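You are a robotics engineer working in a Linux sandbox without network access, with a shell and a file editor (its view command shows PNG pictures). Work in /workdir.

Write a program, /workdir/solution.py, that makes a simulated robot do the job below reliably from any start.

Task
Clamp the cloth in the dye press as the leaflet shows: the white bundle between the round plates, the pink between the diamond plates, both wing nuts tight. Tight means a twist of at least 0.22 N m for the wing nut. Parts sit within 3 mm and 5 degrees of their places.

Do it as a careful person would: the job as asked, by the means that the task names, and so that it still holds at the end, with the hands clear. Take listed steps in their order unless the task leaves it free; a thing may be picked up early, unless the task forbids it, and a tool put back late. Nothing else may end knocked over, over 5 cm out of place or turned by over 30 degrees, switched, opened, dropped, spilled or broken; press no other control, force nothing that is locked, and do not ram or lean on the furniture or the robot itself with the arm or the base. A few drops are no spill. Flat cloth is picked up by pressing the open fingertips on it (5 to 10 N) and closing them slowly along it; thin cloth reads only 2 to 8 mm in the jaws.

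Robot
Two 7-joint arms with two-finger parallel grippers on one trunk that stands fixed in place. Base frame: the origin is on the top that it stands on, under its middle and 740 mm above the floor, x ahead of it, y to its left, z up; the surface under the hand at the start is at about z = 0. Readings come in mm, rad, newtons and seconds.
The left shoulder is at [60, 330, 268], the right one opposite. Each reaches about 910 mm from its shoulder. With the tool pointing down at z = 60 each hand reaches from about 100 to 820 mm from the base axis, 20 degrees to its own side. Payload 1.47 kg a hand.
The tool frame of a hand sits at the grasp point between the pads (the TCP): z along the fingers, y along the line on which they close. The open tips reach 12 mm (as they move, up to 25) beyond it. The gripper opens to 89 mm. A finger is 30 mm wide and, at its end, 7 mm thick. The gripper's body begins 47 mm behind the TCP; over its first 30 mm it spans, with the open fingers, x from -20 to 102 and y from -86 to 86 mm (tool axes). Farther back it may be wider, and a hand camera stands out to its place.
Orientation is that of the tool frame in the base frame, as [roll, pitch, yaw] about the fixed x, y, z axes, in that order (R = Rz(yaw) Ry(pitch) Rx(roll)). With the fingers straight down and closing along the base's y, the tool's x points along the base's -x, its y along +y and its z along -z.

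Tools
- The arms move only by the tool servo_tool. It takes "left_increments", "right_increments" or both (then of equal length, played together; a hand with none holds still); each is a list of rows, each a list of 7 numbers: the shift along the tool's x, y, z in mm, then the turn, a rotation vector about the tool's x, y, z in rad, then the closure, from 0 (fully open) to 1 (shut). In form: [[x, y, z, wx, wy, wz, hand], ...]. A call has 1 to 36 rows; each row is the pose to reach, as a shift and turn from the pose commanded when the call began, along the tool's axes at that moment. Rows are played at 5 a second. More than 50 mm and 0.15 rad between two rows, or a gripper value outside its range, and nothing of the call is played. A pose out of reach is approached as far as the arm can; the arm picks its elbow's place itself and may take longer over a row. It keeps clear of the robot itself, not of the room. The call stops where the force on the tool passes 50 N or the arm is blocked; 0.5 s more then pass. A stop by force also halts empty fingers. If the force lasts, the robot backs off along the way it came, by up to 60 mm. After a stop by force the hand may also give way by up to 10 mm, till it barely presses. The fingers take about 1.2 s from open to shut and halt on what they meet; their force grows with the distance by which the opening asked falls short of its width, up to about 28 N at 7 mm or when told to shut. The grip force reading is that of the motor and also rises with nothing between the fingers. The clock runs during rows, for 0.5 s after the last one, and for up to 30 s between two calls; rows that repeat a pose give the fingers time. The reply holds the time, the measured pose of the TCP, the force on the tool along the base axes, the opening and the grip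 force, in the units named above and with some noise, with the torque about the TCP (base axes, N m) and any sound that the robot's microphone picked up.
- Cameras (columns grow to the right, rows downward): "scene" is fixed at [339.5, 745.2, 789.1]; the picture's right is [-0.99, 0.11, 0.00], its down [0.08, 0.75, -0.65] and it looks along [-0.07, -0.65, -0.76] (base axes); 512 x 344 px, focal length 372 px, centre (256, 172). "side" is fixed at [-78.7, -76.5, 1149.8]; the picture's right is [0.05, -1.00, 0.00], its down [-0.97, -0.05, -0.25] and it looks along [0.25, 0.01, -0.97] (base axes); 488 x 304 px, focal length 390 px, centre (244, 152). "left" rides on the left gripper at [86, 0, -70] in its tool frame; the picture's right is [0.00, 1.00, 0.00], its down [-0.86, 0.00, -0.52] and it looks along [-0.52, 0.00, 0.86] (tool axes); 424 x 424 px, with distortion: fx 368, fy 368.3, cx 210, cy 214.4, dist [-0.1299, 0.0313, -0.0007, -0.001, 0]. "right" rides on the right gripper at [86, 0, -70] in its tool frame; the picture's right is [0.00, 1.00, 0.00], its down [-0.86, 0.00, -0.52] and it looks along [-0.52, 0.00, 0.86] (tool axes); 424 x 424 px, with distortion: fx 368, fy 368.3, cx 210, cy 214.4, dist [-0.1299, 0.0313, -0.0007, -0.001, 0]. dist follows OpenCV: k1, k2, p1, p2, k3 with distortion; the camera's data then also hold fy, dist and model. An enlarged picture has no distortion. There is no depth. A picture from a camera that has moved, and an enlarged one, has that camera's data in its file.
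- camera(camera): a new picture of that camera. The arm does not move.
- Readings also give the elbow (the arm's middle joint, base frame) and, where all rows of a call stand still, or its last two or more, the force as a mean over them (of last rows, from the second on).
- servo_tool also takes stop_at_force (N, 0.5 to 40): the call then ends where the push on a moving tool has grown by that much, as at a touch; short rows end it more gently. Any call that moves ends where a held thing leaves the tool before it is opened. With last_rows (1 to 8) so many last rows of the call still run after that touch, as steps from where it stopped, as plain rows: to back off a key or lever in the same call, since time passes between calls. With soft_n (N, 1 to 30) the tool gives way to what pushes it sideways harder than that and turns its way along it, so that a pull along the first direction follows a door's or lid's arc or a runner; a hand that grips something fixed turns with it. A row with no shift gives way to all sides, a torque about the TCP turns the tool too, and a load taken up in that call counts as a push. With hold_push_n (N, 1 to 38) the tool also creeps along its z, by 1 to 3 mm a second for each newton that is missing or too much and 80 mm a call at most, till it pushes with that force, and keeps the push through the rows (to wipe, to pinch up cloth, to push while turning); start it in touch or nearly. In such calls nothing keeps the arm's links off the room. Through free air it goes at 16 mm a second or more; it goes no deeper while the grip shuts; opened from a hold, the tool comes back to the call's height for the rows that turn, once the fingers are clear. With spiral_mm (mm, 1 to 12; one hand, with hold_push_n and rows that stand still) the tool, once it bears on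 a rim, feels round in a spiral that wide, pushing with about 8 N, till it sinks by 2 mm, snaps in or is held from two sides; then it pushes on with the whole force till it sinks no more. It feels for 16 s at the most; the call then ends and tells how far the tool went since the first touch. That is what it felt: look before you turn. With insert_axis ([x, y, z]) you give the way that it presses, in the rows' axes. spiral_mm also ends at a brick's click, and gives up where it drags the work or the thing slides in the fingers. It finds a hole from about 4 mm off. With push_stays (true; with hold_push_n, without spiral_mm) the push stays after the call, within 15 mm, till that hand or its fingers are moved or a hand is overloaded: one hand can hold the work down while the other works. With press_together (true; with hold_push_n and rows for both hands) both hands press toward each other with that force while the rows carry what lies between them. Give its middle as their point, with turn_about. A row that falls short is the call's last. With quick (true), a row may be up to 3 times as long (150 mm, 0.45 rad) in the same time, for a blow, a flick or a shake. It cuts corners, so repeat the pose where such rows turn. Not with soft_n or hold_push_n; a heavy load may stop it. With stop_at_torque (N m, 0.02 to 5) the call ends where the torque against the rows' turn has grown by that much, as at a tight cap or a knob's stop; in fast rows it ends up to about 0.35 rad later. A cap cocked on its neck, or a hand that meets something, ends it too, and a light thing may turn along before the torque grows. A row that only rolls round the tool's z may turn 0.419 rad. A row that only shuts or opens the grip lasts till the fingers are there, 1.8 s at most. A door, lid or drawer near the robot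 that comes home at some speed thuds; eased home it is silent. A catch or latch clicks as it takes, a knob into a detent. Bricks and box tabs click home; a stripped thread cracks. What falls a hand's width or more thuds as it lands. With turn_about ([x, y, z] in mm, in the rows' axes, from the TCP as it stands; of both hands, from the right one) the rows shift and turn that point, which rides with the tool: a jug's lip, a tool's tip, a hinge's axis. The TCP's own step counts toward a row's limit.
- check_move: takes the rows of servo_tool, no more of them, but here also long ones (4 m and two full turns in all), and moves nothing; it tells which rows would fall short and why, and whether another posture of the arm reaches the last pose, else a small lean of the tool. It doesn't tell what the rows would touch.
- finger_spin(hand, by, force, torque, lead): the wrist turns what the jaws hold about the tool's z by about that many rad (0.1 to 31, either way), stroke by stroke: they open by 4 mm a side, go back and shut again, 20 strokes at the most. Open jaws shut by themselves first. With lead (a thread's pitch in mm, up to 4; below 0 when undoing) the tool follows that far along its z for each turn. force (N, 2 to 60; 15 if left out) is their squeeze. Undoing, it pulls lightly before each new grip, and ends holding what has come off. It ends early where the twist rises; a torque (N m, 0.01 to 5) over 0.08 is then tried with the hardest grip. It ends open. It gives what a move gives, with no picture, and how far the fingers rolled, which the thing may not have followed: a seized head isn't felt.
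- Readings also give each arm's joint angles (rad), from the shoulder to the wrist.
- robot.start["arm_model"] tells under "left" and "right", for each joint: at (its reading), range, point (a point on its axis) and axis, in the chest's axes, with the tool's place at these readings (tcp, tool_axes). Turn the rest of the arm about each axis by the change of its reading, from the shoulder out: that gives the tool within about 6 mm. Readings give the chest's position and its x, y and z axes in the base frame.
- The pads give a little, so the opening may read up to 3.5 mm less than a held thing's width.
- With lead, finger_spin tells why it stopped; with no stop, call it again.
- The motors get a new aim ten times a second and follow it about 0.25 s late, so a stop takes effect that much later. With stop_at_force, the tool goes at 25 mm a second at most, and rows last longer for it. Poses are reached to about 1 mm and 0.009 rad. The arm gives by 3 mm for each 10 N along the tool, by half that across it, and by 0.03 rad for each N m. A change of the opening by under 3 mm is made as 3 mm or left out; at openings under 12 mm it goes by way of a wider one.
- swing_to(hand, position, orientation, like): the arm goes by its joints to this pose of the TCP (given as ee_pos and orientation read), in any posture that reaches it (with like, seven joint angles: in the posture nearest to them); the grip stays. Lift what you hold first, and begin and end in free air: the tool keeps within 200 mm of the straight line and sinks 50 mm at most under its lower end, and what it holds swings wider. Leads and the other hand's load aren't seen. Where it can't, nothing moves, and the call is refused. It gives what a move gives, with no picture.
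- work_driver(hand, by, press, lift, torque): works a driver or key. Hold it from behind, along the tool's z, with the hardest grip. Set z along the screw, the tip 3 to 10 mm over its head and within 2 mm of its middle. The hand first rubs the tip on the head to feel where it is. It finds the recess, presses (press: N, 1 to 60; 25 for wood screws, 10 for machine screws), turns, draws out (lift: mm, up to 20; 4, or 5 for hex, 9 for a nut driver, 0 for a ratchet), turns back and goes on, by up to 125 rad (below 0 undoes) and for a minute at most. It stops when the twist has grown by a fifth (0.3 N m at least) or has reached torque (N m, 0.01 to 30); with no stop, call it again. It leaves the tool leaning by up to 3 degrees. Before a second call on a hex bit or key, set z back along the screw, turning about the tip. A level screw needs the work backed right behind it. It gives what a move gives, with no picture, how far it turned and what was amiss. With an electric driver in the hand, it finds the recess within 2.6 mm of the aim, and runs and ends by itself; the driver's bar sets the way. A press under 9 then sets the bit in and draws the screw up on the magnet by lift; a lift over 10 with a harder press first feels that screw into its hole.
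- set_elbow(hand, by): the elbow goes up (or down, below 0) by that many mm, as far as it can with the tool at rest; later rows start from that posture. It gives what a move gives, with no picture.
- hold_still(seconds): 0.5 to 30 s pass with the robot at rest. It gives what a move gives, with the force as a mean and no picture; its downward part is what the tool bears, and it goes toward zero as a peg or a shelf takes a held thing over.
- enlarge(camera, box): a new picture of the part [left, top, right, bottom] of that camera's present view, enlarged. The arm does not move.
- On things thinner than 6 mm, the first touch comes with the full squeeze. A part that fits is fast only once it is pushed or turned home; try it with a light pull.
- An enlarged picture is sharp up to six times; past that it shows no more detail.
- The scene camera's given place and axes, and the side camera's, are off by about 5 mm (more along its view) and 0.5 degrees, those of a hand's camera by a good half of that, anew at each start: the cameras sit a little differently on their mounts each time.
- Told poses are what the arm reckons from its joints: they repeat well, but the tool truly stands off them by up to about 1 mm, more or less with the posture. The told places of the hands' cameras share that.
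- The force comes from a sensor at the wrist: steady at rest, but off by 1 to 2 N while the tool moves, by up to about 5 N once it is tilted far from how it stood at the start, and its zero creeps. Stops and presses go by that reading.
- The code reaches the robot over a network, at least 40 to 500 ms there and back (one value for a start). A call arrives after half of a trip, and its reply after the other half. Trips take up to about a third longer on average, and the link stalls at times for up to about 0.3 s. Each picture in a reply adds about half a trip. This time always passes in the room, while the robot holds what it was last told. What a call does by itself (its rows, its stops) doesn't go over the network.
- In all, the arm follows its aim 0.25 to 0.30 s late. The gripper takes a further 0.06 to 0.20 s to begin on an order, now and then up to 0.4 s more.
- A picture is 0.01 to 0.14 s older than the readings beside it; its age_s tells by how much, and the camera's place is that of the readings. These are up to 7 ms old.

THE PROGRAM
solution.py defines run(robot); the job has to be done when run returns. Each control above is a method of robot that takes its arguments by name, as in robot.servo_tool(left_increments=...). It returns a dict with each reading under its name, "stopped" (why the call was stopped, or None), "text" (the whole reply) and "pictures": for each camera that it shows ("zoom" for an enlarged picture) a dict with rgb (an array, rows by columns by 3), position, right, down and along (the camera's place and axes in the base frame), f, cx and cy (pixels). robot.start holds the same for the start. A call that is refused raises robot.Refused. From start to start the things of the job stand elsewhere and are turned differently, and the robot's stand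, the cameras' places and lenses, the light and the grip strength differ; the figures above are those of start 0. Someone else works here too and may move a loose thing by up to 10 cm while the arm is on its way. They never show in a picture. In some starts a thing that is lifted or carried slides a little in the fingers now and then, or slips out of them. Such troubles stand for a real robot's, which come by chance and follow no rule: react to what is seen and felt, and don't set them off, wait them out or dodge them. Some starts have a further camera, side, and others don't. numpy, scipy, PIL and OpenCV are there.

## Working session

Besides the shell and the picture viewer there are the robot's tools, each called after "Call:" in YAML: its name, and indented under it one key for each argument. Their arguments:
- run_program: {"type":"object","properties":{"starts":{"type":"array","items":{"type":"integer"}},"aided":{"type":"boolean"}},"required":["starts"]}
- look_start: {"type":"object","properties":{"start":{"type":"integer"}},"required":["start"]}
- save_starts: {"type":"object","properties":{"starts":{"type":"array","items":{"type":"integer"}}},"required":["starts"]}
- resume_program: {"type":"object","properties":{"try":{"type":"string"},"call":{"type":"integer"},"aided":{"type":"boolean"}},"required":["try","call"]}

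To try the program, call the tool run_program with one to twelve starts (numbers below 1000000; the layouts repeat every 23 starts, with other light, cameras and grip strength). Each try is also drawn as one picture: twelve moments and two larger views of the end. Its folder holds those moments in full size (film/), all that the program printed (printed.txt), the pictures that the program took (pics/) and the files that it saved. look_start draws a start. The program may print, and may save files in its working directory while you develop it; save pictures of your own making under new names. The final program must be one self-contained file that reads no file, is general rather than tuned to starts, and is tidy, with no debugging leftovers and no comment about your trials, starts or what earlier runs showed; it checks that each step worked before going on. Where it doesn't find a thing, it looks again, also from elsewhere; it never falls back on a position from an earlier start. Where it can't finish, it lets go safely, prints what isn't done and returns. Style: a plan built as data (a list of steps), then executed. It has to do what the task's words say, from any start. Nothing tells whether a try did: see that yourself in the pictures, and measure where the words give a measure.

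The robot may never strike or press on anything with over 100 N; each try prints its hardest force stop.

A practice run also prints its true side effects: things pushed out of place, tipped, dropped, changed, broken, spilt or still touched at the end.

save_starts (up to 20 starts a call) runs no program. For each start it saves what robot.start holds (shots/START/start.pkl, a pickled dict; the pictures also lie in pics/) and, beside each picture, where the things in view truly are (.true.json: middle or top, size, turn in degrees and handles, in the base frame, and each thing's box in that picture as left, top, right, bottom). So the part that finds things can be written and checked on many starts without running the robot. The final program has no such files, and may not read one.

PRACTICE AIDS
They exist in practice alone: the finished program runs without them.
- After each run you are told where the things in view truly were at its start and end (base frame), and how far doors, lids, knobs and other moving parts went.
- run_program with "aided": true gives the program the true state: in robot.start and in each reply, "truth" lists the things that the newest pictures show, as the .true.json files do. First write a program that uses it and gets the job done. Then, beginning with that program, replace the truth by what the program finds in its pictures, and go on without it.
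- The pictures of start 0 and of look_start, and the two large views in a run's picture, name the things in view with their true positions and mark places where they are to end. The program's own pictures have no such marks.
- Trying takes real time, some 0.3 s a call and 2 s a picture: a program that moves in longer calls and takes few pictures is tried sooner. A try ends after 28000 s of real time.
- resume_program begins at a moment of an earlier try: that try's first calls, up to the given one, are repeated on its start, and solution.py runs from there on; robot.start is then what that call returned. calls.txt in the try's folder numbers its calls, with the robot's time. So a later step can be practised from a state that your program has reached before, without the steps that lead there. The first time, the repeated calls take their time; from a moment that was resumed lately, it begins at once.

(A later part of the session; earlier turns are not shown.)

```bash
cd /workdir && cat runs/008_start12/log.txt | head -50 && cat runs/008_start12/calls.txt && wc -l src/*.py
```

```text
STEP look over the table 0.0 0 10:59:37
  play r 3.7 36 [ 304.31 -486.21  400.      4.47    0.  ] err [ 23.2 181.2   0. ] F [-0.1  0.1 -0.1] M [ 0.   -0.01  0.  ] gap 88.8 q7 -3.065   SHORT
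TROUBLE the right arm was stopped: the arm fell short
1 3.7 s servo_tool
  221 src/a_head.py
  376 src/b_vision.py
  174 src/c_arm.py
  166 src/d_bench.py
   16 src/dev.py
  573 src/e_job.py
   11 src/t1.py
 1537 total
```

```bash
cd /workdir && cat src/a_head.py src/c_arm.py
```

```text
"""Clamp two cloth bundles in the dye press, in the order of the leaflet.

Lengths are in mm, angles in rad. A part's pose is a 4x4 matrix with its origin in the middle of the
part's underside and x along its length. A hand's pose is [x, y, z, yaw, tilt]: yaw is the heading of
its camera, and tilt turns it about the line on which the jaws close, lifting the camera's side.
"""
from dataclasses import dataclass
from itertools import islice, product

import cv2
import numpy as np
from scipy import ndimage
from scipy.optimize import least_squares
from scipy.spatial.transform import Rotation

PI = np.pi

# The press and its surroundings
BASE_TOP = 11.0
STUD_TOP = 118.0
STUD_OFFSET = 67.0
THREAD_START = 110.0
THREAD_PITCH = 1.25
TIGHT_TORQUE = 0.22
MAT_SQUARE = 50.0
LEAFLET_SIZE = (193.0, 420.0, 265.0)
CLUTTER_HEIGHT = 86.0

# The robot
SHOULDERS = {"left": np.array([60.0, 330.0, 268.0]), "right": np.array([60.0, -330.0, 268.0])}
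CAMERA_PLACE = (86.0, 0.0, -70.0)
FULL_GAP = 88.9
PAD_HALF_WIDTH = 15.5
TRAVEL_HEIGHT = 168.0


class Trouble(Exception):
    """A move or a check went wrong; the step may be tried again."""


# ---------------------------------------------------------------------------------------- geometry

def shift(x=0.0, y=0.0, z=0.0):
    matrix = np.eye(4)
    matrix[:3, 3] = x, y, z
    return matrix


def turn(axis, angle):
    i, j = {"x": (1, 2), "y": (2, 0), "z": (0, 1)}[axis]
    matrix = np.eye(4)
    matrix[i, i] = matrix[j, j] = np.cos(angle)
    matrix[j, i], matrix[i, j] = np.sin(angle), -np.sin(angle)
    return matrix


def flat_pose(x, y, yaw, z=0.0):
    return shift(x, y, z) @ turn("z", yaw)


def apply(matrix, points):
    return np.asarray(points, float) @ matrix[:3, :3].T + matrix[:3, 3]


def heading(matrix):
    return np.arctan2(matrix[1, 0], matrix[0, 0])


def wrap(value, period=2 * PI):
    return (value + period / 2) % period - period / 2


def distance(a, b):
    """Distance between two points as seen from above."""
    return float(np.hypot(a[0] - b[0], a[1] - b[1]))


def hand_frame(pose):
    return flat_pose(pose[0], pose[1], pose[3], pose[2]) @ turn("y", PI + pose[4])


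def hand_pose(frame):
    return np.array([*frame[:3, 3], np.arctan2(-frame[0, 1], frame[1, 1]), np.arctan2(frame[2, 0], -frame[2, 2])])


def moved(pose, ahead=0.0, left=0.0, up=0.0, yaw=0.0):
    """A hand's pose shifted along and across its heading and upward, and turned."""
    c, s = np.cos(pose[3]), np.sin(pose[3])
    return pose + np.array([ahead * c - left * s, ahead * s + left * c, up, yaw, 0.0])


def at_height(pose, z):
    return moved(pose, up=z - pose[2])


def backed_off(pose, by):
    """A hand's pose drawn back along its fingers."""
    return moved(pose, ahead=by * np.sin(pose[4]), up=by * np.cos(pose[4]))


def tip_reach(gap):
    """How far the fingertips reach beyond the TCP at this opening."""
    return float(np.sqrt(54.7 ** 2 - (gap / 2 - 9.3) ** 2) - 29.6)


def box_points(xs, ys, zs, spacing=1000.0):
    axes = [np.linspace(low, high, int(np.ceil(abs(high - low) / spacing)) + 1) for low, high in (xs, ys, zs)]
    return np.stack(np.meshgrid(*axes), -1).reshape(-1, 3)


def finger_points(gap, side, spacing=1000.0):
    tip, inner = tip_reach(gap), gap / 2
    pad = box_points((-16, 16), (inner, inner + 8), (tip - 42, tip), spacing)
    rib = box_points((-14, 14), (inner, inner + 16), (tip - 56, tip - 9), spacing)
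    return np.vstack([pad, rib]) * [1, side, 1]


def arc(radius, start=0.0, end=360.0, x=0.0, y=0.0):
    angles = np.radians(np.linspace(start, end, int(abs(end - start) / 12) + 2))
    return np.c_[x + radius * np.cos(angles), y + radius * np.sin(angles)]


def both_halves(half):
    return np.vstack([half, -half])


def rounded_rectangle(length, width, radius):
    x, y = length / 2 - radius, width / 2 - radius
    return both_halves(np.vstack([arc(radius, -90, 0, x, -y), arc(radius, 0, 90, x, y)]))


class Shape:
    """A solid made of prisms, each given as (outlines, bottom, top, pose)."""

    def __init__(self, spacing, *prisms):
        self.faces, walls, points, tangents = [], [], [], []
        for outlines, bottom, top, pose in prisms:
            lower, upper = ([apply(pose, np.c_[o, np.full(len(o), z)]) for o in outlines] for z in (bottom, top))
            self.faces += [lower, upper]
            walls += [np.stack([a, np.roll(a, -1, 0), np.roll(b, -1, 0), b], 1) for a, b in zip(lower, upper)]
            for loop in lower + upper:
                sides = np.roll(loop, -1, 0) - loop
                lengths = np.linalg.norm(sides, axis=1)
                ends = np.cumsum(lengths)
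                along = np.arange(spacing / 2, ends[-1], spacing)
                side = np.searchsorted(ends, along)
                tangents.append(sides[side] / lengths[side, None])
                points.append(loop[side] + tangents[-1] * (along - ends[side] + lengths[side])[:, None])
        self.walls, self.points, self.tangents = np.vstack(walls), np.vstack(points), np.vstack(tangents)

    def silhouette(self, project, size):
        """The pixels that the solid covers; project takes its points to pixels."""
        def fixed_point(points):
            pixels = np.clip(project(points.reshape(-1, 3)), -4000, 4000)
            return np.round(pixels * 16).astype(np.int32).reshape(*points.shape[:-1], 2)

        mask = np.zeros(size, np.uint8)
        for face in self.faces:
            cv2.fillPoly(mask, [fixed_point(loop) for loop in face], 1, shift=4)
        for wall in fixed_point(self.walls):
            cv2.fillConvexPoly(mask, wall, 1, shift=4)
        return mask


def slab(spacing, height, *outlines):
    return Shape(spacing, (outlines, 0.0, height, np.eye(4)))


# ------------------------------------------------------------------------------------------- parts

@dataclass(frozen=True, eq=False)
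class Kind:
    name: str
    colour: str
    shape: Shape
    length: float
    width: float
    height: float
    holes: int
    pivot: float = 0.0      # height at which a small part is held to stand it up from its side


STUD_HOLES = arc(4.75, x=STUD_OFFSET), arc(4.75, x=-STUD_OFFSET)
PLATE_END = arc(12, -90, 90, STUD_OFFSET)
ROUND_OUTLINE = both_halves(np.vstack([PLATE_END, arc(26, 27.5, 152.5)]))
DIAMOND_OUTLINE = both_halves(np.vstack([PLATE_END, [(17, 12), (0, 27), (-17, 12)]]))
WING = np.array([(7, 3), (14, 5.5), (19.3, 12.6), (18, 19), (16.5, 20), (12.4, 20), (10.6, 19), (6.5, 11.8)])
NUT_SHAPE = Shape(0.8, ((arc(7.8), arc(4.1)), 0, 12, np.eye(4)), ((WING, WING * [-1, 1]), -2, 2, turn("x", PI / 2)))
BUNDLE_SHAPE = slab(2, 18, rounded_rectangle(88, 54, 2))
BASE_SHAPE = Shape(3, ((rounded_rectangle(190, 80, 10),), BASE_TOP - 0.5, BASE_TOP, np.eye(4)))

BASE = Kind("dye press base", "any", BASE_SHAPE, 190, 80, BASE_TOP, 0)
ROUND = Kind("round plate", "orange", slab(1.5, 9, ROUND_OUTLINE, *STUD_HOLES), 158, 52, 9, 2)
DIAMOND = Kind("diamond plate", "green", slab(1.5, 9, DIAMOND_OUTLINE, *STUD_HOLES), 158, 54, 9, 2)
WHITE = Kind("white bundle", "pale", BUNDLE_SHAPE, 88, 54, 18, 0)
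PINK = Kind("pink bundle", "pink", BUNDLE_SHAPE, 88, 54, 18, 0)
BAR = Kind("clamp bar", "brown", slab(1.5, 12, rounded_rectangle(170, 32, 6), *STUD_HOLES), 170, 32, 12, 2)
WASHER = Kind("washer", "black", slab(0.8, 8, arc(12), arc(4.6)), 24, 24, 8, 1, pivot=4.0)
NUT = Kind("wing nut", "brass", NUT_SHAPE, 39, 16, 20, 1, pivot=13.5)


def on_its_side(kind, roll=0.0):
    """The pose of a small part that lies on its side with its pivot above the origin."""
    return shift(z=kind.width / 2) @ turn("x", PI / 2) @ turn("z", roll) @ shift(z=-kind.pivot)


@dataclass(eq=False)
class Thing:
    kind: Kind
    pose: np.ndarray
    score: float = 1.0

    @property
    def middle(self):
        return apply(self.pose, [0, 0, self.kind.height / 2])

    @property
    def upright(self):
        return self.pose[2, 2] > 0.7


# ------------------------------------------------------------------------------------------ moving

def between(start, goal, step, turn_step=0.13):
    """Evenly spaced hand poses after start, up to goal."""
    change = goal - start
    count = max(np.linalg.norm(change[:3]) / step, np.linalg.norm(change[3:]) / turn_step, 1.0)
    return list(np.linspace(start, goal, int(np.ceil(count)) + 1)[1:])


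class Arm:
    """One arm, its gripper and its camera."""

    def __init__(self, robot, side):
        self.robot, self.side, self.shoulder = robot, side, SHOULDERS[side]
        self.outward = np.sign(self.shoulder[1])
        self.reply = robot.start
        self.aim = self.frame
        self.opening = self.gap
        self.held = None
        mount = np.linalg.inv(self.frame) @ camera_frame(robot.start["pictures"][side])
        mount[:3, 3] = CAMERA_PLACE
        self.camera = Camera(mount)
        self.lens = View(robot.start["pictures"][side], self.camera)

    def reading(self, name):
        return np.array(self.reply[f"{self.side}_{name}"], float)

    @property
    def gap(self):
        return float(self.reading("finger_gap"))

    @property
    def frame(self):
        frame = shift(*self.reading("ee_pos"))
        frame[:3, :3] = Rotation.from_euler("xyz", self.reading("orientation")).as_matrix()
        return frame

    @property
    def pose(self):
        """The pose last asked for, with its yaw counted the way the wrist is wound."""
        pose = hand_pose(self.aim)
        wound = self.bearing(pose) + PI + self.reading("joint angles")[6]
        pose[3] = wound + wrap(pose[3] - wound)
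        return pose

    def wrist(self, pose):
        """Where the wrist stands for this pose, and how far its last joint is wound from the middle."""
        frame = hand_frame(pose)
        x, y, _ = apply(np.linalg.inv(frame), self.shoulder)
        wind = np.arctan2(-y, -x)
        return apply(frame, [-76 * np.cos(wind), -76 * np.sin(wind), -247]), wind

    def bearing(self, pose):
        return np.arctan2(pose[1] - self.shoulder[1], pose[0] - self.shoulder[0])

    def unwound(self, pose):
        """The same pose, with its yaw counted so that the wrist stays within its range."""
        wound = self.bearing(pose) + PI + self.wrist(pose)[1]
        return moved(pose, yaw=wound + wrap(pose[3] - wound) - pose[3])

    def strain(self, pose):
        """0 for an easy pose, more near the arm's limits, infinite beyond them."""
        wrist, wind = self.wrist(pose)
        stretch = np.linalg.norm(wrist - self.shoulder)
        if not 148 < stretch < 640 or abs(wind) > 3.0 or distance(wrist, self.shoulder) < 85:
            return np.inf
        return max(0, 185 - stretch) / 30 + max(0, stretch - 580) / 40 + max(0, abs(wind) - 2.3) * 3

    def route(self, start, goal, level):
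        """Poses that lead up to a level, across in a curve round the arm's own foot, and down to the goal."""
        goal = self.unwound(goal)
        first, last = at_height(start, max(level, start[2])), at_height(goal, max(level, goal[2]))
        nearest = min(260.0, distance(first, self.shoulder), distance(last, self.shoulder))
        corners = [start, first]
        if abs(self.bearing(first) - self.bearing(last)) > 2.0:
            corners.append(np.r_[self.shoulder[:2] + [280, 0], (first[2:] + last[2:]) / 2])
        for pose in between(corners[-1], last, 80.0, 0.39):
            out = pose[:2] - self.shoulder[:2]
            corners.append(np.r_[self.shoulder[:2] + out * max(1.0, nearest / np.linalg.norm(out)), pose[2:]])
        corners.append(goal)
        legs = [between(a, b, 42.0) for a, b in zip(corners, corners[1:]) if not np.allclose(a, b)]
        return sum(legs, []) or [goal]

    def rows(self, poses):
        rows, last = [], np.zeros(3)
        for pose in poses:
            change = np.linalg.inv(self.aim) @ hand_frame(pose)
            vector = Rotation.from_matrix(change[:3, :3]).as_rotvec()
            other_way = vector * (1 - 2 * PI / max(np.linalg.norm(vector), 1e-9))
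            last = min(vector, other_way, key=lambda v: np.linalg.norm(v - last))
            rows.append([*change[:3, 3].tolist(), *last.tolist(), float(np.clip(1 - self.opening / FULL_GAP, 0, 1))])
        return rows

    def can_follow(self, *legs):
        """Ask the robot whether the arm gets along these lists of poses without meeting itself."""
        stride = sum(map(len, legs)) // (36 - len(legs)) + 1
        poses = [pose for leg in legs for pose in leg[::-stride][::-1]]
        try:
            answer = self.robot.check_move(**{f"{self.side}_increments": self.rows(poses)})
        except self.robot.Refused as refusal:
            log('check refused', refusal)  #D
            return False
        log('check', self.side, np.round(poses[-1], 2), answer['text'][:150])  #D
        return "fall short" not in answer["text"]

    def play(self, poses, **options):
        """Follow the poses, one a row. Gives the reason if the robot stopped on the way."""
        while poses:
            rows = np.array(self.rows(poses[:36]))
            turns = np.linalg.norm(np.diff(rows[:, 3:6], axis=0), axis=1)
            tilted = np.linalg.norm(rows[1:, 3:5], axis=1) > 0.1
            count = 1 + int(np.argmax(np.r_[tilted & (turns > 0.148), True]))
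            self.reply = self.robot.servo_tool(**{f"{self.side}_increments": rows[:count].tolist()}, **options)
            self.aim = hand_frame(poses[count - 1])
            miss = np.linalg.inv(self.aim) @ self.frame
            short = np.linalg.norm(miss[:3, 3]) > 4 or Rotation.from_matrix(miss[:3, :3]).magnitude() > 0.04
            log('  play', self.side[0], self.reply['clock'], count, np.round(poses[count - 1], 2), 'err', np.round(self.frame[:3, 3] - self.aim[:3, 3], 1), 'F', self.reading('ft_force'), 'M', self.reading('moment'), 'gap', self.gap, 'q7', self.reading('joint angles')[6], options or '', (self.reply['stopped'] or '')[:90], 'SHORT' if short else '')  #D
            if self.reply["stopped"] or short:
                self.aim = self.frame
                return self.reply["stopped"] or "the arm fell short"
            poses = poses[count:]
        return None

    def follow(self, poses):
        stop = self.play(poses)
        if stop:
            raise Trouble(f"the {self.side} arm was stopped: {stop}")

    def line_to(self, goal, step):
        start = self.pose
        return between(start, moved(goal, yaw=start[3] + wrap(goal[3] - start[3]) - goal[3]), step)

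    def move(self, goal, step=25.0):
        self.follow(self.line_to(goal, step))

    def feel(self, goal, force, step=2.0):
        """Go straight toward the goal; True if something was touched on the way."""
        return self.play(self.line_to(goal, step), stop_at_force=force) is not None

    def set_jaws(self, opening):
        self.opening = min(opening, FULL_GAP)
        self.play([self.pose])

    def rest(self):
        self.reply = self.robot.hold_still(seconds=0.5)

    def trim(self, goal):
        """In free air, take out what the hand still misses of the goal."""
        for _ in range(3):
            self.rest()
            miss = goal - hand_pose(self.frame)
            miss[3] = wrap(miss[3])
            if np.hypot(miss[0], miss[1]) < 0.3 and abs(miss[3]) < 0.004:
                return
            self.move(self.pose + miss * [0.8, 0.8, 0, 0.8, 0])

    def look(self, points=None):
        """A view from the hand's camera, enlarged round the given points if there are any."""
        self.rest()
        if points is None:
            picture = self.robot.camera(camera=self.side)["pictures"][self.side]
        else:
            pixels = self.lens.project(apply(np.linalg.inv(self.frame), points))
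            limits = np.array(self.lens.size[::-1])
            size = int(np.clip(np.ptp(pixels, axis=0).max(), 72, limits.min()))
            left, top = np.clip((pixels.min(0) + pixels.max(0) - size) / 2, 0, limits - size).astype(int).tolist()
            picture = self.robot.enlarge(camera=self.side, box=[left, top, left + size, top + size])["pictures"]["zoom"]
        view = View(picture, self.camera, self.frame, self.gap)
        if points is None and len(self.camera.grid_sightings) < 10:
            self.camera.calibrate(view)
        keep(self, picture, view)  #D
        return view
```

```bash
cd /workdir && cat src/b_vision.py
```

```text
# ------------------------------------------------------------------------------------------ seeing

def sample(image, pixels, outside=0.0):
    """Interpolated values of an image at an (n, m, 2) array of pixels."""
    return cv2.remap(image, pixels.astype(np.float32), None, cv2.INTER_LINEAR,
                     borderMode=cv2.BORDER_CONSTANT, borderValue=outside)


def disc(radius):
    size = 2 * int(round(radius)) + 1
    return cv2.getStructuringElement(cv2.MORPH_ELLIPSE, (size, size))


def camera_frame(picture):
    frame = shift(*picture["position"])
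    axes = np.column_stack([picture["right"], picture["down"], picture["along"]])
    frame[:3, :3] = Rotation.from_matrix(axes).as_matrix()
    return frame


def nudged(pose, change, axes=np.eye(3)):
    """A pose shifted by change[:3] and turned about its origin by change[3:], along the given axes."""
    result = pose.copy()
    result[:3, :3] = Rotation.from_rotvec(axes @ change[3:6]).as_matrix() @ pose[:3, :3]
    result[:3, 3] += axes @ change[:3]
    return result


class Camera:
    """Where a camera sits on its carrier, and how the blue mat looks to it."""

    def __init__(self, mount):
        self.told_mount = self.mount = mount
        self.mat_colours = []
        self.grid_sightings = []

    def mat_colour(self, tones):
        blue = (tones[..., 1] - tones[..., 0] > 0.22) & (tones[..., 1] > 0.05) & (tones[..., 2] > 4.0)
        if blue.mean() > 0.2:
            self.mat_colours.append(np.median(tones[blue], axis=0))
            return np.r_[np.median(self.mat_colours, axis=0)[:2], self.mat_colours[-1][2]]
        return np.median(self.mat_colours or [(-0.27, 0.19, 4.8)], axis=0)

    def calibrate(self, view):
        """Refine the mount so that the mat's lines make one square grid in all views so far."""
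        pixels = view.grid_pixels()
        if len(pixels) < 300:
            return
        self.grid_sightings.append((view.carrier, view.rays(pixels[::len(pixels) // 500 + 1])))
        if len(self.grid_sightings) < 3:
            return

        def mount(x):
            return nudged(self.told_mount, x[:6] * [1, 1, 1, 0.002, 0.002, 0.002])

        def on_mat(x):
            points = [hit_plane(carrier @ mount(x), rays, 0.0) for carrier, rays in self.grid_sightings]
            return apply(flat_pose(x[6], x[7], x[8] * 0.002), np.vstack(points))[:, :2]

        def misfit(x):
            off = wrap(on_mat(x), MAT_SQUARE)
            return np.r_[np.where(abs(off[:, 0]) < abs(off[:, 1]), off[:, 0], off[:, 1]), 0.05 * x[:6]]

        x = np.zeros(9)
        x[6:8] = -np.angle(np.exp(2j * PI * on_mat(x) / MAT_SQUARE).mean(0)) * MAT_SQUARE / (2 * PI)
        for scale in (3.0, 0.5):
            x = least_squares(misfit, x, loss="cauchy", f_scale=scale, max_nfev=40).x
        log('calib', len(self.grid_sightings), np.round(x, 2), np.median(abs(misfit(x))))  #D
        if np.median(abs(misfit(x))) < 0.8:
            self.mount = mount(x)


def hit_plane(frame, rays, z):
    directions = rays @ frame[:3, :3].T
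    return frame[:3, 3] + directions * ((z - frame[2, 3]) / np.minimum(directions[:, 2:], -1e-3))


class View:
    """A picture, the camera's place when it was taken, and its pixels sorted by colour."""

    def __init__(self, picture, camera, carrier=np.eye(4), gap=None):
        self.camera, self.carrier = camera, carrier
        self.focal = np.array([picture["f"], picture.get("fy", picture["f"])], float)
        self.centre = np.array([picture["cx"], picture["cy"]], float) - 0.5
        self.lens = np.array(picture.get("dist", np.zeros(5)), float)
        self.rgb = cv2.GaussianBlur(np.asarray(picture["rgb"], np.float32), (0, 0), 0.8)
        self.size = self.rgb.shape[:2]
        self.hidden = np.zeros(self.size, np.uint8)
        if gap is not None:
            for side in (-1, 1):
                self.hidden |= self.hull(apply(carrier, finger_points(gap, side)))
            self.hidden = cv2.dilate(self.hidden, disc(3))
        self.colours = self.sort_colours()

    @property
    def frame(self):
        return self.carrier @ self.camera.mount

    def sort_colours(self):
        logs = np.log(self.rgb + 8)
        tones = np.dstack([logs[..., 0] - logs[..., 1], logs[..., 2] - logs[..., 1], logs.mean(2)])
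        grey = self.camera.mat_colour(tones) + [0.3, -0.23, 0.0]
        red, blue, light = np.moveaxis(tones - grey, 2, 0)
        warm = red - blue
        mat = (warm < -0.25) & (red > -0.55) & (red < -0.08) & (blue > 0.04) & (light > -1.15)
        reddish = (warm > 0.14) & (red > 0.04) & (blue < -0.05)
        masks = {
            "mat": mat,
            "any": ~mat & (light > -0.7),
            "pale": (abs(red) < 0.16) & (abs(blue) < 0.16) & (abs(warm) < 0.25) & (light > -0.6),
            "orange": reddish & ((light > -0.3) | (blue < -1.25 * red)),
            "brown": reddish & (light < 0.15) & (blue > -1.25 * red),
            "green": (red < -0.06) & (blue < -0.08),
            "pink": (red > 0.16) & (blue > -0.2 * red),
            "brass": (blue < -0.16) & (red > -0.15) & (red < -0.75 * blue),
            "black": (light < -0.55) & ~mat & (red < 0.22) & (blue > -0.2),
        }
        return {name: mask.astype(np.uint8) & (1 - self.hidden) for name, mask in masks.items()}

    def project(self, points):
        frame = self.frame
        local = (np.asarray(points, float) - frame[:3, 3]) @ frame[:3, :3]
        x, y = np.moveaxis(local[..., :2] / np.maximum(local[..., 2:], 1.0), -1, 0)
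        k1, k2, p1, p2, _ = self.lens
        r2 = np.minimum(x * x + y * y, 1.5)
        scale = 1 + k1 * r2 + k2 * r2 * r2 + 2 * p1 * np.clip(y, -1, 1) + 2 * p2 * np.clip(x, -1, 1)
        return np.stack([x * scale + p2 * r2, y * scale + p1 * r2], -1) * self.focal + self.centre

    def rays(self, pixels):
        plain = ((np.asarray(pixels, float) - self.centre) / self.focal).reshape(-1, 1, 2)
        plain = cv2.undistortPoints(plain, np.eye(3), self.lens).reshape(-1, 2)
        return np.c_[plain, np.ones(len(plain))]

    def pixels_per_mm(self, point):
        return self.focal[0] / max((point - self.frame[:3, 3]) @ self.frame[:3, 2], 1.0)

    def shows(self, points):
        return sample(self.hidden, self.project(points)[None], outside=1)[0] == 0

    def hull(self, points):
        corners = cv2.convexHull(np.clip(np.round(self.project(points)), -4000, 4000).astype(np.int32))
        return cv2.fillConvexPoly(np.zeros(self.size, np.uint8), corners, 1)

    def silhouette(self, shape, pose, scale=1):
        size = self.size[0] * scale, self.size[1] * scale
        return shape.silhouette(lambda points: self.project(apply(pose, points)) * scale, size)

    def grid_pixels(self):
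        """Points along the middle of the mat's pale lines."""
        image = np.log(self.rgb[..., :2].mean(2) + 4)
        gx, gy, xx, xy, yy = (ndimage.gaussian_filter(image, 1.3, order=order, truncate=6)
                              for order in ((0, 1), (1, 0), (0, 2), (1, 1), (2, 0)))
        across = (xx + yy) / 2 - np.hypot((xx - yy) / 2, xy)
        angle = 0.5 * np.arctan2(2 * xy, xx - yy) + PI / 2
        offset = -(gx * np.cos(angle) + gy * np.sin(angle)) / np.minimum(across, -1e-9)
        mat = cv2.erode(cv2.morphologyEx(self.colours["mat"], cv2.MORPH_CLOSE, disc(2)), disc(5))
        ridge = (mat > 0) & (across < -0.008) & (abs(offset) < 0.55) & (abs(xx + yy - across) < -0.3 * across)
        rows, columns = np.nonzero(ridge)
        return np.c_[columns + (offset * np.cos(angle))[ridge], rows + (offset * np.sin(angle))[ridge]]


def find_edges(view, kind, pose, reach):
    """Match a part's outline to the picture's edges, up to reach pixels away.

    Gives the outline's visible points, their outward normals, the matched pixels and the edges' strengths.
    """
    shape = kind.shape
    pixels = view.project(apply(pose, shape.points))
    along = view.project(apply(pose, shape.points + 0.1 * shape.tangents)) - pixels
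    normals = along[:, ::-1] * [1, -1] / np.maximum(np.linalg.norm(along, axis=1, keepdims=True), 1e-9)
    ahead, behind = sample(view.silhouette(shape, pose, 2), 2 * np.stack([pixels + normals, pixels - normals]))
    keep = (ahead != behind) & view.shows(apply(pose, shape.points))
    keep &= np.all((pixels > 4) & (pixels < np.array(view.size[::-1]) - 5), axis=1)
    normals = np.where((ahead > behind)[:, None], -normals, normals)[keep]
    if not keep.any():
        return shape.points[keep], normals, pixels[keep], np.zeros(0)
    steps = np.arange(-reach - 2, reach + 3)
    lines = pixels[keep, None] + steps[:, None] * normals[:, None]
    rgb = sample(view.rgb, lines)
    own = sample(view.colours[kind.colour].astype(np.float32), lines)
    covered = sample(view.hidden, lines, outside=1)
    contrast = np.linalg.norm(rgb[:, 3:-1] - rgb[:, 1:-3], axis=2)
    strength = contrast / (contrast + 15) * own[:, :-4] * (1 - 0.7 * own[:, 4:]) * (1 - covered[:, 4:])
    best = np.argmax(strength * (1 - 0.3 * (steps[2:-2] / reach) ** 2), axis=1)
    index = np.arange(len(best))
    before, peak, after = (contrast[index, np.clip(best + k, 0, 2 * reach)] for k in (-1, 0, 1))
    fraction = np.clip(0.5 * (after - before) / np.maximum(2 * peak - before - after, 1e-3), -1, 1)
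    found = pixels[keep] + (best - reach + fraction)[:, None] * normals
    return shape.points[keep], normals, found, strength[index, best]


ON_A_PLANE = (20, 20, 0, 0, 0, 0.5)


def fit(views, kind, start, freedom=ON_A_PLANE, search=6.0, axes=np.eye(3)):
    """Fit a part's pose to pictures; freedom is how far it may shift along and turn about the axes.

    Gives the pose and the share of the visible outline that lies on edges.
    """
    freedom = np.array(freedom, float)
    x, support = np.zeros(6), 0.0

    def pose_at(y):
        return nudged(start, y * freedom, axes)

    def offsets(y, matches):
        pose = pose_at(y)
        return np.concatenate([((view.project(apply(pose, points)) - found) * normals).sum(1)
                               for view, (points, normals, found, _) in zip(views, matches)])

    widest = search * max(view.pixels_per_mm(start[:3, 3]) for view in views)
    for share in (1.0, 0.7, 0.4, 0.2, 0.0, 0.0):
        reach = int(np.clip(widest * share, 3, 60))
        matches = [find_edges(view, kind, pose_at(x), reach) for view in views]
        strength = np.concatenate([match[3] for match in matches])
        if (strength > 0.08).sum() < 12:
            return pose_at(x), 0.0
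        for _ in range(3):
            errors = offsets(x, matches)
            slopes = np.column_stack([(offsets(x + 1e-3 * step, matches) - errors) / 1e-3 for step in np.eye(6)])
            weights = strength * (strength > 0.08) / (1 + (errors / (0.3 * reach)) ** 2)
            weights *= 150 / weights.sum()
            x -= np.linalg.solve(slopes.T * weights @ slopes + np.eye(6), slopes.T * weights @ errors + x)
        support = np.mean((abs(offsets(x, matches)) < 1.8) & (strength > 0.08))
    return pose_at(x), float(support)


def likeness(view, kind, pose):
    """How well a part's colour fills its outline and stops there (up to 1), and the share of mat round it."""
    inside = view.silhouette(kind.shape, pose)
    width = np.clip(3 * view.pixels_per_mm(pose[:3, 3]), 3, 12)
    ring = (cv2.dilate(inside, disc(width + 1)) > cv2.dilate(inside, disc(1))) & (view.hidden == 0)
    core = (cv2.erode(inside, disc(1)) > 0) & (view.hidden == 0)
    if core.sum() < 8 or ring.sum() < 8:
        return 0.0, 0.0
    own = view.colours[kind.colour]
    return float(own[core].mean() - own[ring].mean()), float(view.colours["mat"][ring].mean())


class Chart:
    """A raster over the table."""

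    def __init__(self, cell, low=(-140, -840), high=(760, 840)):
        self.cell, self.low = cell, np.array(low, float)
        self.xy = np.stack(np.meshgrid(*(np.arange(a, b, cell, dtype=float) for a, b in zip(low, high))), -1)
        self.size = self.xy.shape[:2]

    def pixels(self, points):
        return (points[..., :2] - self.low) / self.cell

    def points(self, z):
        return np.dstack([self.xy, np.full(self.size, z)])

    def footprint(self, shape, pose):
        return shape.silhouette(lambda points: self.pixels(apply(pose, points)), self.size)

    def read(self, raster, points):
        columns, rows = np.moveaxis(np.round(self.pixels(points)).astype(int), -1, 0)
        return raster[np.clip(rows, 0, self.size[0] - 1), np.clip(columns, 0, self.size[1] - 1)]


def large_part_guesses(view, kind, mask):
    """Poses at which a part's footprint matches the mask, as seen from above."""
    rows, columns = np.nonzero(mask[::4, ::4])
    if len(rows) < 10:
        return
    spread = np.clip(hit_plane(view.frame, view.rays(4 * np.c_[columns, rows]), kind.height)[:, :2],
                     (-140, -840), (720, 840))
    radius = 3 * int(kind.length / 6 + 7)
    chart = Chart(3, spread.min(0) - radius, spread.max(0) + radius)
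    stencil = Chart(3, (-radius, -radius), (radius + 1, radius + 1))
    above = sample(mask + np.float32(0.4) * view.hidden, view.project(chart.points(kind.height)), outside=0.4)
    yaws, scores = np.arange(0, PI, PI / 24), []
    for yaw in yaws:
        inside = stencil.footprint(kind.shape, turn("z", yaw))
        core, ring = cv2.erode(inside, disc(1)), cv2.dilate(inside, disc(3)) - inside
        scores.append(cv2.filter2D(above, -1, (core / core.sum() - ring / ring.sum()).astype(np.float32)))
    best = np.max(scores, axis=0)
    peaks = np.argwhere((best > 0.52) & (best == cv2.dilate(best, disc(7))))
    for row, column in sorted(peaks, key=lambda peak: -best[tuple(peak)])[:5]:
        yield [flat_pose(*chart.xy[row, column], yaws[np.argmax([score[row, column] for score in scores])])]


def small_part_guesses(view, kind, mask):
    """For each blob of about the right size, the likeliest ways in which a small part may stand or lie."""
    count, labels, stats, centres = cv2.connectedComponentsWithStats(cv2.morphologyEx(mask, cv2.MORPH_CLOSE, disc(2)))
    yaws = np.arange(0, 2 * PI, PI / 9)
    if kind is NUT:
        families = [(np.eye(4), yaws[:9])] + [(on_its_side(kind, roll), yaws) for roll in (0.0, -0.32, 0.32)]
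    else:
        families = [(np.eye(4), yaws[:1]), (on_its_side(kind), yaws[:9])]
    for label in range(1, count):
        ray = view.rays(centres[label])
        middle = hit_plane(view.frame, ray, 8.0)[0]
        area = stats[label, cv2.CC_STAT_AREA]
        if area < 25 or not 170 < area / view.pixels_per_mm(middle) ** 2 < 900:
            continue
        blob = (labels == label).astype(np.uint8)
        if view.colours["mat"][cv2.dilate(blob, disc(12)) > blob].mean() < 0.15:
            continue

        def centred(pose):
            pose = shift(*middle[:2]) @ pose
            rows, columns = np.nonzero(view.silhouette(kind.shape, pose))
            if len(rows):
                drawn = hit_plane(view.frame, view.rays([columns.mean(), rows.mean()]), 8.0)[0]
                pose = shift(*(middle - drawn)) @ pose
            return pose

        def overlap(pose):
            drawn = view.silhouette(kind.shape, pose)
            return np.count_nonzero(drawn & blob) / np.count_nonzero(drawn | blob)

        yield [max((centred(turn("z", yaw) @ rest) for yaw in turns), key=overlap) for rest, turns in families]


def detect(view, kind, ignore=0):
    """The things of one kind that lie on the mat in this view, outside the pixels to ignore."""
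    mask = view.colours[kind.colour] & (1 - ignore)
    things = []
    for guesses in (small_part_guesses if kind.pivot else large_part_guesses)(view, kind, mask):
        tried = []
        for guess in guesses:
            pose, support = fit([view], kind, guess, search=3.0 if kind.pivot else 7.0)
            filled, on_mat = likeness(view, kind, pose)
            seen = view.shows(apply(pose, kind.shape.points)).mean()
            if on_mat > 0.25 and seen > (0.9 if kind.pivot else 0.7):
                tried.append(Thing(kind, pose, (filled + support) / 2 - 0.3 * (1 - seen)))
        things += sorted(tried, key=lambda thing: -thing.score)[:1]
    return [thing for thing in things if thing.score > 0.68]


def find_stud(view, expected, search):
    """The place of a stud's tip near the expected one, by the edges of its end and sides, or None."""
    toward = view.frame[:2, 3] - expected[:2]
    facing = flat_pose(expected[0], expected[1], np.arctan2(toward[1], toward[0]), STUD_TOP)
    curves = [np.c_[line, np.full(len(line), z)] for line, z in ((arc(3.0), 0.0), (arc(4.0, 90, 270), -1.0))]
    curves += [np.c_[np.zeros(14), np.full(14, side), np.linspace(-1, -14, 14)] for side in (-4, 4)]
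    points = apply(facing, np.vstack([(curve[1:] + curve[:-1]) / 2 for curve in curves]))
    along = np.vstack([np.diff(view.project(apply(facing, curve)), axis=0) for curve in curves])
    normals = along[:, ::-1] * [1, -1] / np.linalg.norm(along, axis=1, keepdims=True)
    scale = view.pixels_per_mm(points[0])
    offset = np.zeros(3)
    for radius, step, blur in ((search, 0.3, max(0.2 * scale, 0.5)), (0.5, 0.05, 0.4)):
        image = cv2.GaussianBlur(view.rgb, (0, 0), blur)
        offsets = offset + box_points((-radius, radius), (-radius, radius), (0, 0), step)
        pixels = view.project(points + offsets[:, None])
        gx, gy = (sample(cv2.Sobel(image, -1, *order, scale=1 / 8), pixels) for order in ((1, 0), (0, 1)))
        across = np.linalg.norm(gx * normals[:, :1] + gy * normals[:, 1:], axis=2)
        total = np.sqrt((gx ** 2 + gy ** 2).sum(2))
        scores = ((across / (total + 1e-3)) ** 4 * total / (total + 5)).mean(1)
        offset = offsets[np.argmax(scores)]
    tip = facing[:3, 3] + offset
    log('stud', np.round(tip, 2), np.round(offset, 2), round(scores.max(), 2)); draw(view, 'stud', points + offset)  #D
    return tip if scores.max() > 0.36 and view.shows(points + offset).mean() > 0.9 else None


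def find_leaflet(chart, bare):
    """The pose of the middle of the leaflet's front edge, from where the mat is seen to be bare."""
    depth, width, _ = LEAFLET_SIZE
    stencil = Chart(chart.cell, (-280, -280), (281, 281))
    found = []
    for yaw in np.radians(np.arange(-30, 31, 1.5)):
        x, y, _ = np.moveaxis(apply(turn("z", -yaw), stencil.points(0.0)), 2, 0)
        inside = (x > 0) & (x < 0.6 * depth) & (abs(y) < width / 2)
        rim = inside & ((x < 16) | (abs(y) > width / 2 - 16))
        ring = (x > -16) & (x < 0.3 * depth) & (abs(y) < width / 2 + 16) & ~inside
        kernel = ring / ring.sum() - rim / rim.sum() - inside / inside.sum()
        scores = cv2.filter2D(bare.astype(np.float32), -1, kernel.astype(np.float32))
        scores[(chart.xy[..., 0] < 250) | (chart.xy[..., 0] > 620)] = -1
        best = np.unravel_index(np.argmax(scores), scores.shape)
        found.append((scores[best], *chart.xy[best], yaw))
    log('leaflet', np.round(max(found), 2))  #D
    return flat_pose(*max(found)[1:])
```

```bash
cd /workdir && cat src/d_bench.py src/dev.py build.py
```

```text
# --------------------------------------------------------------------------------------- the table

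HAND_BODY = np.vstack([
    box_points((-28, 28), (-50, 50), (-140, -50), 19),      # housing
    box_points((-34, 34), (-34, 34), (-290, -140), 34),     # wrist
    box_points((74, 105), (-19, 19), (-99, -70), 19),       # camera
    box_points((40, 70), (0, 0), (-115, -100), 15),         # its strut
    box_points((-60, -40), (-16, 16), (-121, -82), 20),     # plug
])


def knuckle_points(gap):
    line = np.linspace((0, gap / 2 + 16, tip_reach(gap) - 45), (0, min(gap / 2 + 47, 86), -55), 4)
    return np.vstack([(line + [x, 0, 0]) * [1, side, 1] for x in (-10, 10) for side in (-1, 1)])


class Relief:
    """The heights of what stands on the table, to keep a hand clear of it."""

    def __init__(self, chart, heights):
        self.chart, self.heights = chart, heights
        self.widened = cv2.dilate(heights, disc(2))
        self.room = cv2.distanceTransform((heights <= 0).astype(np.uint8), cv2.DIST_L2, 3) * chart.cell

    def clearance(self, arm, pose, gap, held=None):
        """How far the hand, and what it holds, could still sink from this pose."""
        frame = hand_frame(pose)
        fingers = apply(frame, np.vstack([finger_points(gap, side, 11) for side in (-1, 1)]))
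        body = [apply(frame, HAND_BODY), apply(frame, knuckle_points(gap)), [arm.wrist(pose)[0] - [0, 0, 70]]]
        if held:
            body.append(apply(frame @ held.pose, held.kind.shape.points[::5]))
        body = np.vstack(body)
        return min((fingers[:, 2] - self.chart.read(self.heights, fingers)).min() - 1,
                   (body[:, 2] - self.chart.read(self.widened, body)).min() - 3)


class Table:
    """What is known of the table: the loose parts, the press with its stack, and what is in the way."""

    def __init__(self):
        self.chart = Chart(4)
        self.bare = np.zeros(self.chart.size, np.uint8)
        self.leaflet = None
        self.press = None
        self.loose = []
        self.stacked = []       # with poses relative to the press

    def studs(self, z=STUD_TOP):
        return apply(self.press, [(-STUD_OFFSET, 0, z), (STUD_OFFSET, 0, z)])

    def note_bare(self, view):
        mat = cv2.morphologyEx(view.colours["mat"], cv2.MORPH_CLOSE, disc(1))
        self.bare |= sample(cv2.morphologyEx(mat, cv2.MORPH_OPEN, disc(3)), view.project(self.chart.points(0.0)))

    def note_parts(self, view, kinds, trust=1.0):
        """Add the parts that a view shows to the loose ones, and give them."""
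        ignore = np.zeros(view.size, np.uint8)
        for part in self.stacked:
            ignore |= view.silhouette(part.kind.shape, self.press @ part.pose)
        seen = [thing for kind in kinds for thing in detect(view, kind, cv2.dilate(ignore, disc(3)))]
        for thing in seen:
            log('seen', thing.kind.name, np.round(thing.middle, 1), round(np.degrees(heading(thing.pose)), 1), thing.upright, round(thing.score, 2))  #D
            thing.score *= trust
            same = [other for other in self.loose
                    if other.kind is thing.kind and distance(other.middle, thing.middle) < 0.9 * thing.kind.width]
            if trust >= 1 or all(other.score < thing.score for other in same):
                self.loose = [other for other in self.loose if other not in same] + [thing]
        return seen

    def forget(self, thing):
        self.loose = [other for other in self.loose if other is not thing]

    def relief(self, without=None, press=True):
        chart = self.chart
        depth, width, height = LEAFLET_SIZE
        x, y, _ = np.moveaxis(apply(np.linalg.inv(self.leaflet), chart.points(0.0)), 2, 0)
        heights = np.where((x > -4) & (abs(y) < width / 2 + 10), np.minimum(x * height / depth, height) + 12, 0)
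        known = (x > -30) & (abs(y) < width / 2 + 30)
        columns = [(shoulder, 66, 16) for shoulder in SHOULDERS.values()]
        columns += [(shoulder, 46, 340) for shoulder in SHOULDERS.values()]
        columns += [((0, 0), 48, 110), ((-70, 0), 48, 600)]
        for place, radius, top in columns:
            away = np.linalg.norm(chart.xy - place[:2], axis=2)
            heights = np.maximum(heights, top * (away < radius))
            known |= away < radius + 70
        things = self.loose + [Thing(BASE, self.press)]
        for thing in things:
            footprint = chart.footprint(thing.kind.shape, thing.pose)
            self.bare |= cv2.dilate(footprint, disc(3))
            if thing is not without and (press or thing.kind is not BASE):
                heights = np.maximum(heights, footprint * apply(thing.pose, thing.kind.shape.points)[:, 2].max())
        if press:
            x, y, _ = np.moveaxis(abs(apply(np.linalg.inv(self.press), chart.points(0.0))), 2, 0)
            top = max([part.pose[2, 3] + part.kind.height for part in self.stacked], default=0)
            heights = np.maximum(heights, np.maximum(top * ((x < 87) & (y < 29)),
                                                     STUD_TOP * (np.hypot(x - STUD_OFFSET, y) < 9)))
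        clutter = cv2.morphologyEx(((self.bare == 0) & ~known).astype(np.uint8), cv2.MORPH_OPEN, disc(6))
        return Relief(chart, np.maximum(heights, clutter * CLUTTER_HEIGHT).astype(np.float32))


# ------------------------------------------------------------------------------------------- grips

@dataclass(frozen=True)
class Grip:
    """A way to take a part: the hand's rough yaw, its tilt, and how far ahead of the part's middle."""
    yaw: float
    tilt: float = 0.0
    ahead: float = 0.0
    endwise: bool = False

    def width(self, kind):
        return kind.length if self.endwise else kind.width

    def opening(self, kind):
        return min(self.width(kind) + 13, FULL_GAP)

    def pose(self, thing):
        kind, yaw = thing.kind, self.yaw
        if kind is not WASHER or not thing.upright:
            yaw += wrap(heading(thing.pose) + self.endwise * PI / 2 - yaw, PI)
        x, y, _ = apply(thing.pose, [0, 0, kind.pivot])
        floor = thing.pose[2, 3] if thing.upright else apply(thing.pose, kind.shape.points)[:, 2].min()
        lowest = np.array([x, y, floor + (1.7 if kind.holes else 4.0), yaw, self.tilt])
        past_corner = 2 / np.tan(2 * self.tilt) if self.tilt else 0.0
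        corner = shift(-np.sign(self.tilt) * PAD_HALF_WIDTH, 0, tip_reach(self.width(kind)))
        return hand_pose(hand_frame(moved(lowest, ahead=self.ahead + past_corner)) @ np.linalg.inv(corner))


TILT_TO_TAKE, TILT_TO_STAND = 0.95, -0.42
BETWEEN_STUDS = -4.0    # grips this far toward the camera leave both studs clear of the hand


def grip_yaws(thing, endwise=False):
    if thing.kind is WASHER and thing.upright:
        return np.arange(0, 2 * PI, PI / 8)
    return heading(thing.pose) + endwise * PI / 2 + np.array([0, PI])


def fitting_grips(thing):
    """Grips with which a part can go straight onto the press."""
    ahead = 0.0 if thing.kind.pivot else BETWEEN_STUDS
    return [Grip(yaw, ahead=ahead) for yaw in grip_yaws(thing)] if thing.upright else []


def righting_grips(thing):
    """The grip with which a part that lies on its side can be stood up."""
    toward_top = np.arctan2(thing.pose[1, 2], thing.pose[0, 2])
    yaws = [toward_top] if thing.kind is NUT else [toward_top, toward_top + PI]
    return [] if thing.upright else [Grip(yaw, TILT_TO_TAKE, endwise=True) for yaw in yaws]


def shifting_grips(thing):
    """All grips that will do to move a part to a handier place."""
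    kind = thing.kind
    ways = [True] if not thing.upright else [False, True] if kind is NUT else [False]
    offsets = [0.0] if kind.pivot else [0.0, -52.0, 52.0] if kind.holes else [0.0, -22.0, 22.0]
    tilts = [0.0, 0.25, -0.25, 0.45, -0.45, 0.62, 0.8]
    return [Grip(yaw, tilt, ahead, endwise) for endwise in ways
            for yaw, tilt, ahead in product(grip_yaws(thing, endwise), tilts, offsets)]


def approach_to(pose):
    """The poses from which a hand looks at a part, from afar and from near, and the one where it grips."""
    return [at_height(backed_off(pose, 90), TRAVEL_HEIGHT), backed_off(pose, 38), pose]


import pickle, time
np.set_printoptions(suppress=True, linewidth=250)
_n=[0,0]
def log(*a):
    with open('log.txt','a') as f: print(*a,file=f)
def keep(arm,picture,view):
    _n[0]+=1; view.n=_n[0]
    pic=dict(picture); pic['rgb']=cv2.imencode('.png',np.asarray(pic['rgb']))[1].tobytes()
    pickle.dump(dict(side=arm.side,pic=pic,frame=arm.frame,gap=arm.gap,mount=arm.camera.mount,told=arm.camera.told_mount,mat=list(arm.camera.mat_colours),truth=arm.reply.get('truth')),open('v%03d.pkl'%_n[0],'wb'))
    log('VIEW',_n[0],arm.side,arm.reply['clock'])
def draw(view,name,points):
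    im=cv2.resize(np.clip(view.rgb,0,255).astype(np.uint8)[...,::-1],None,fx=2,fy=2,interpolation=cv2.INTER_CUBIC)
    for u,v in view.project(points):
        if abs(u)<3000 and abs(v)<3000: cv2.circle(im,(int(round(2*u+.5)),int(round(2*v+.5))),1,(0,0,255) if name=='stud' else (255,255,0),-1)
    _n[1]+=1
    cv2.imwrite('d%03d_%03d_%s.jpg'%(getattr(view,'n',0),_n[1],name.replace(' ','_')),im)
import sys,re,glob
mode=sys.argv[1]
parts=sys.argv[2:] or sorted(glob.glob('src/[a-z]_*.py'))
s=''.join(open(p).read() for p in parts)
if mode=='final':
    s=''.join(l for l in s.splitlines(True) if not l.rstrip().endswith('#D'))
    s=s.replace('except self.robot.Refused as refusal:\n            return False','except self.robot.Refused:\n            return False')
else: s+='\n\n'+open('src/dev.py').read()
open('solution.py','w').write(s); compile(s,'solution.py','exec'); print(len(s.splitlines()),'lines')
```

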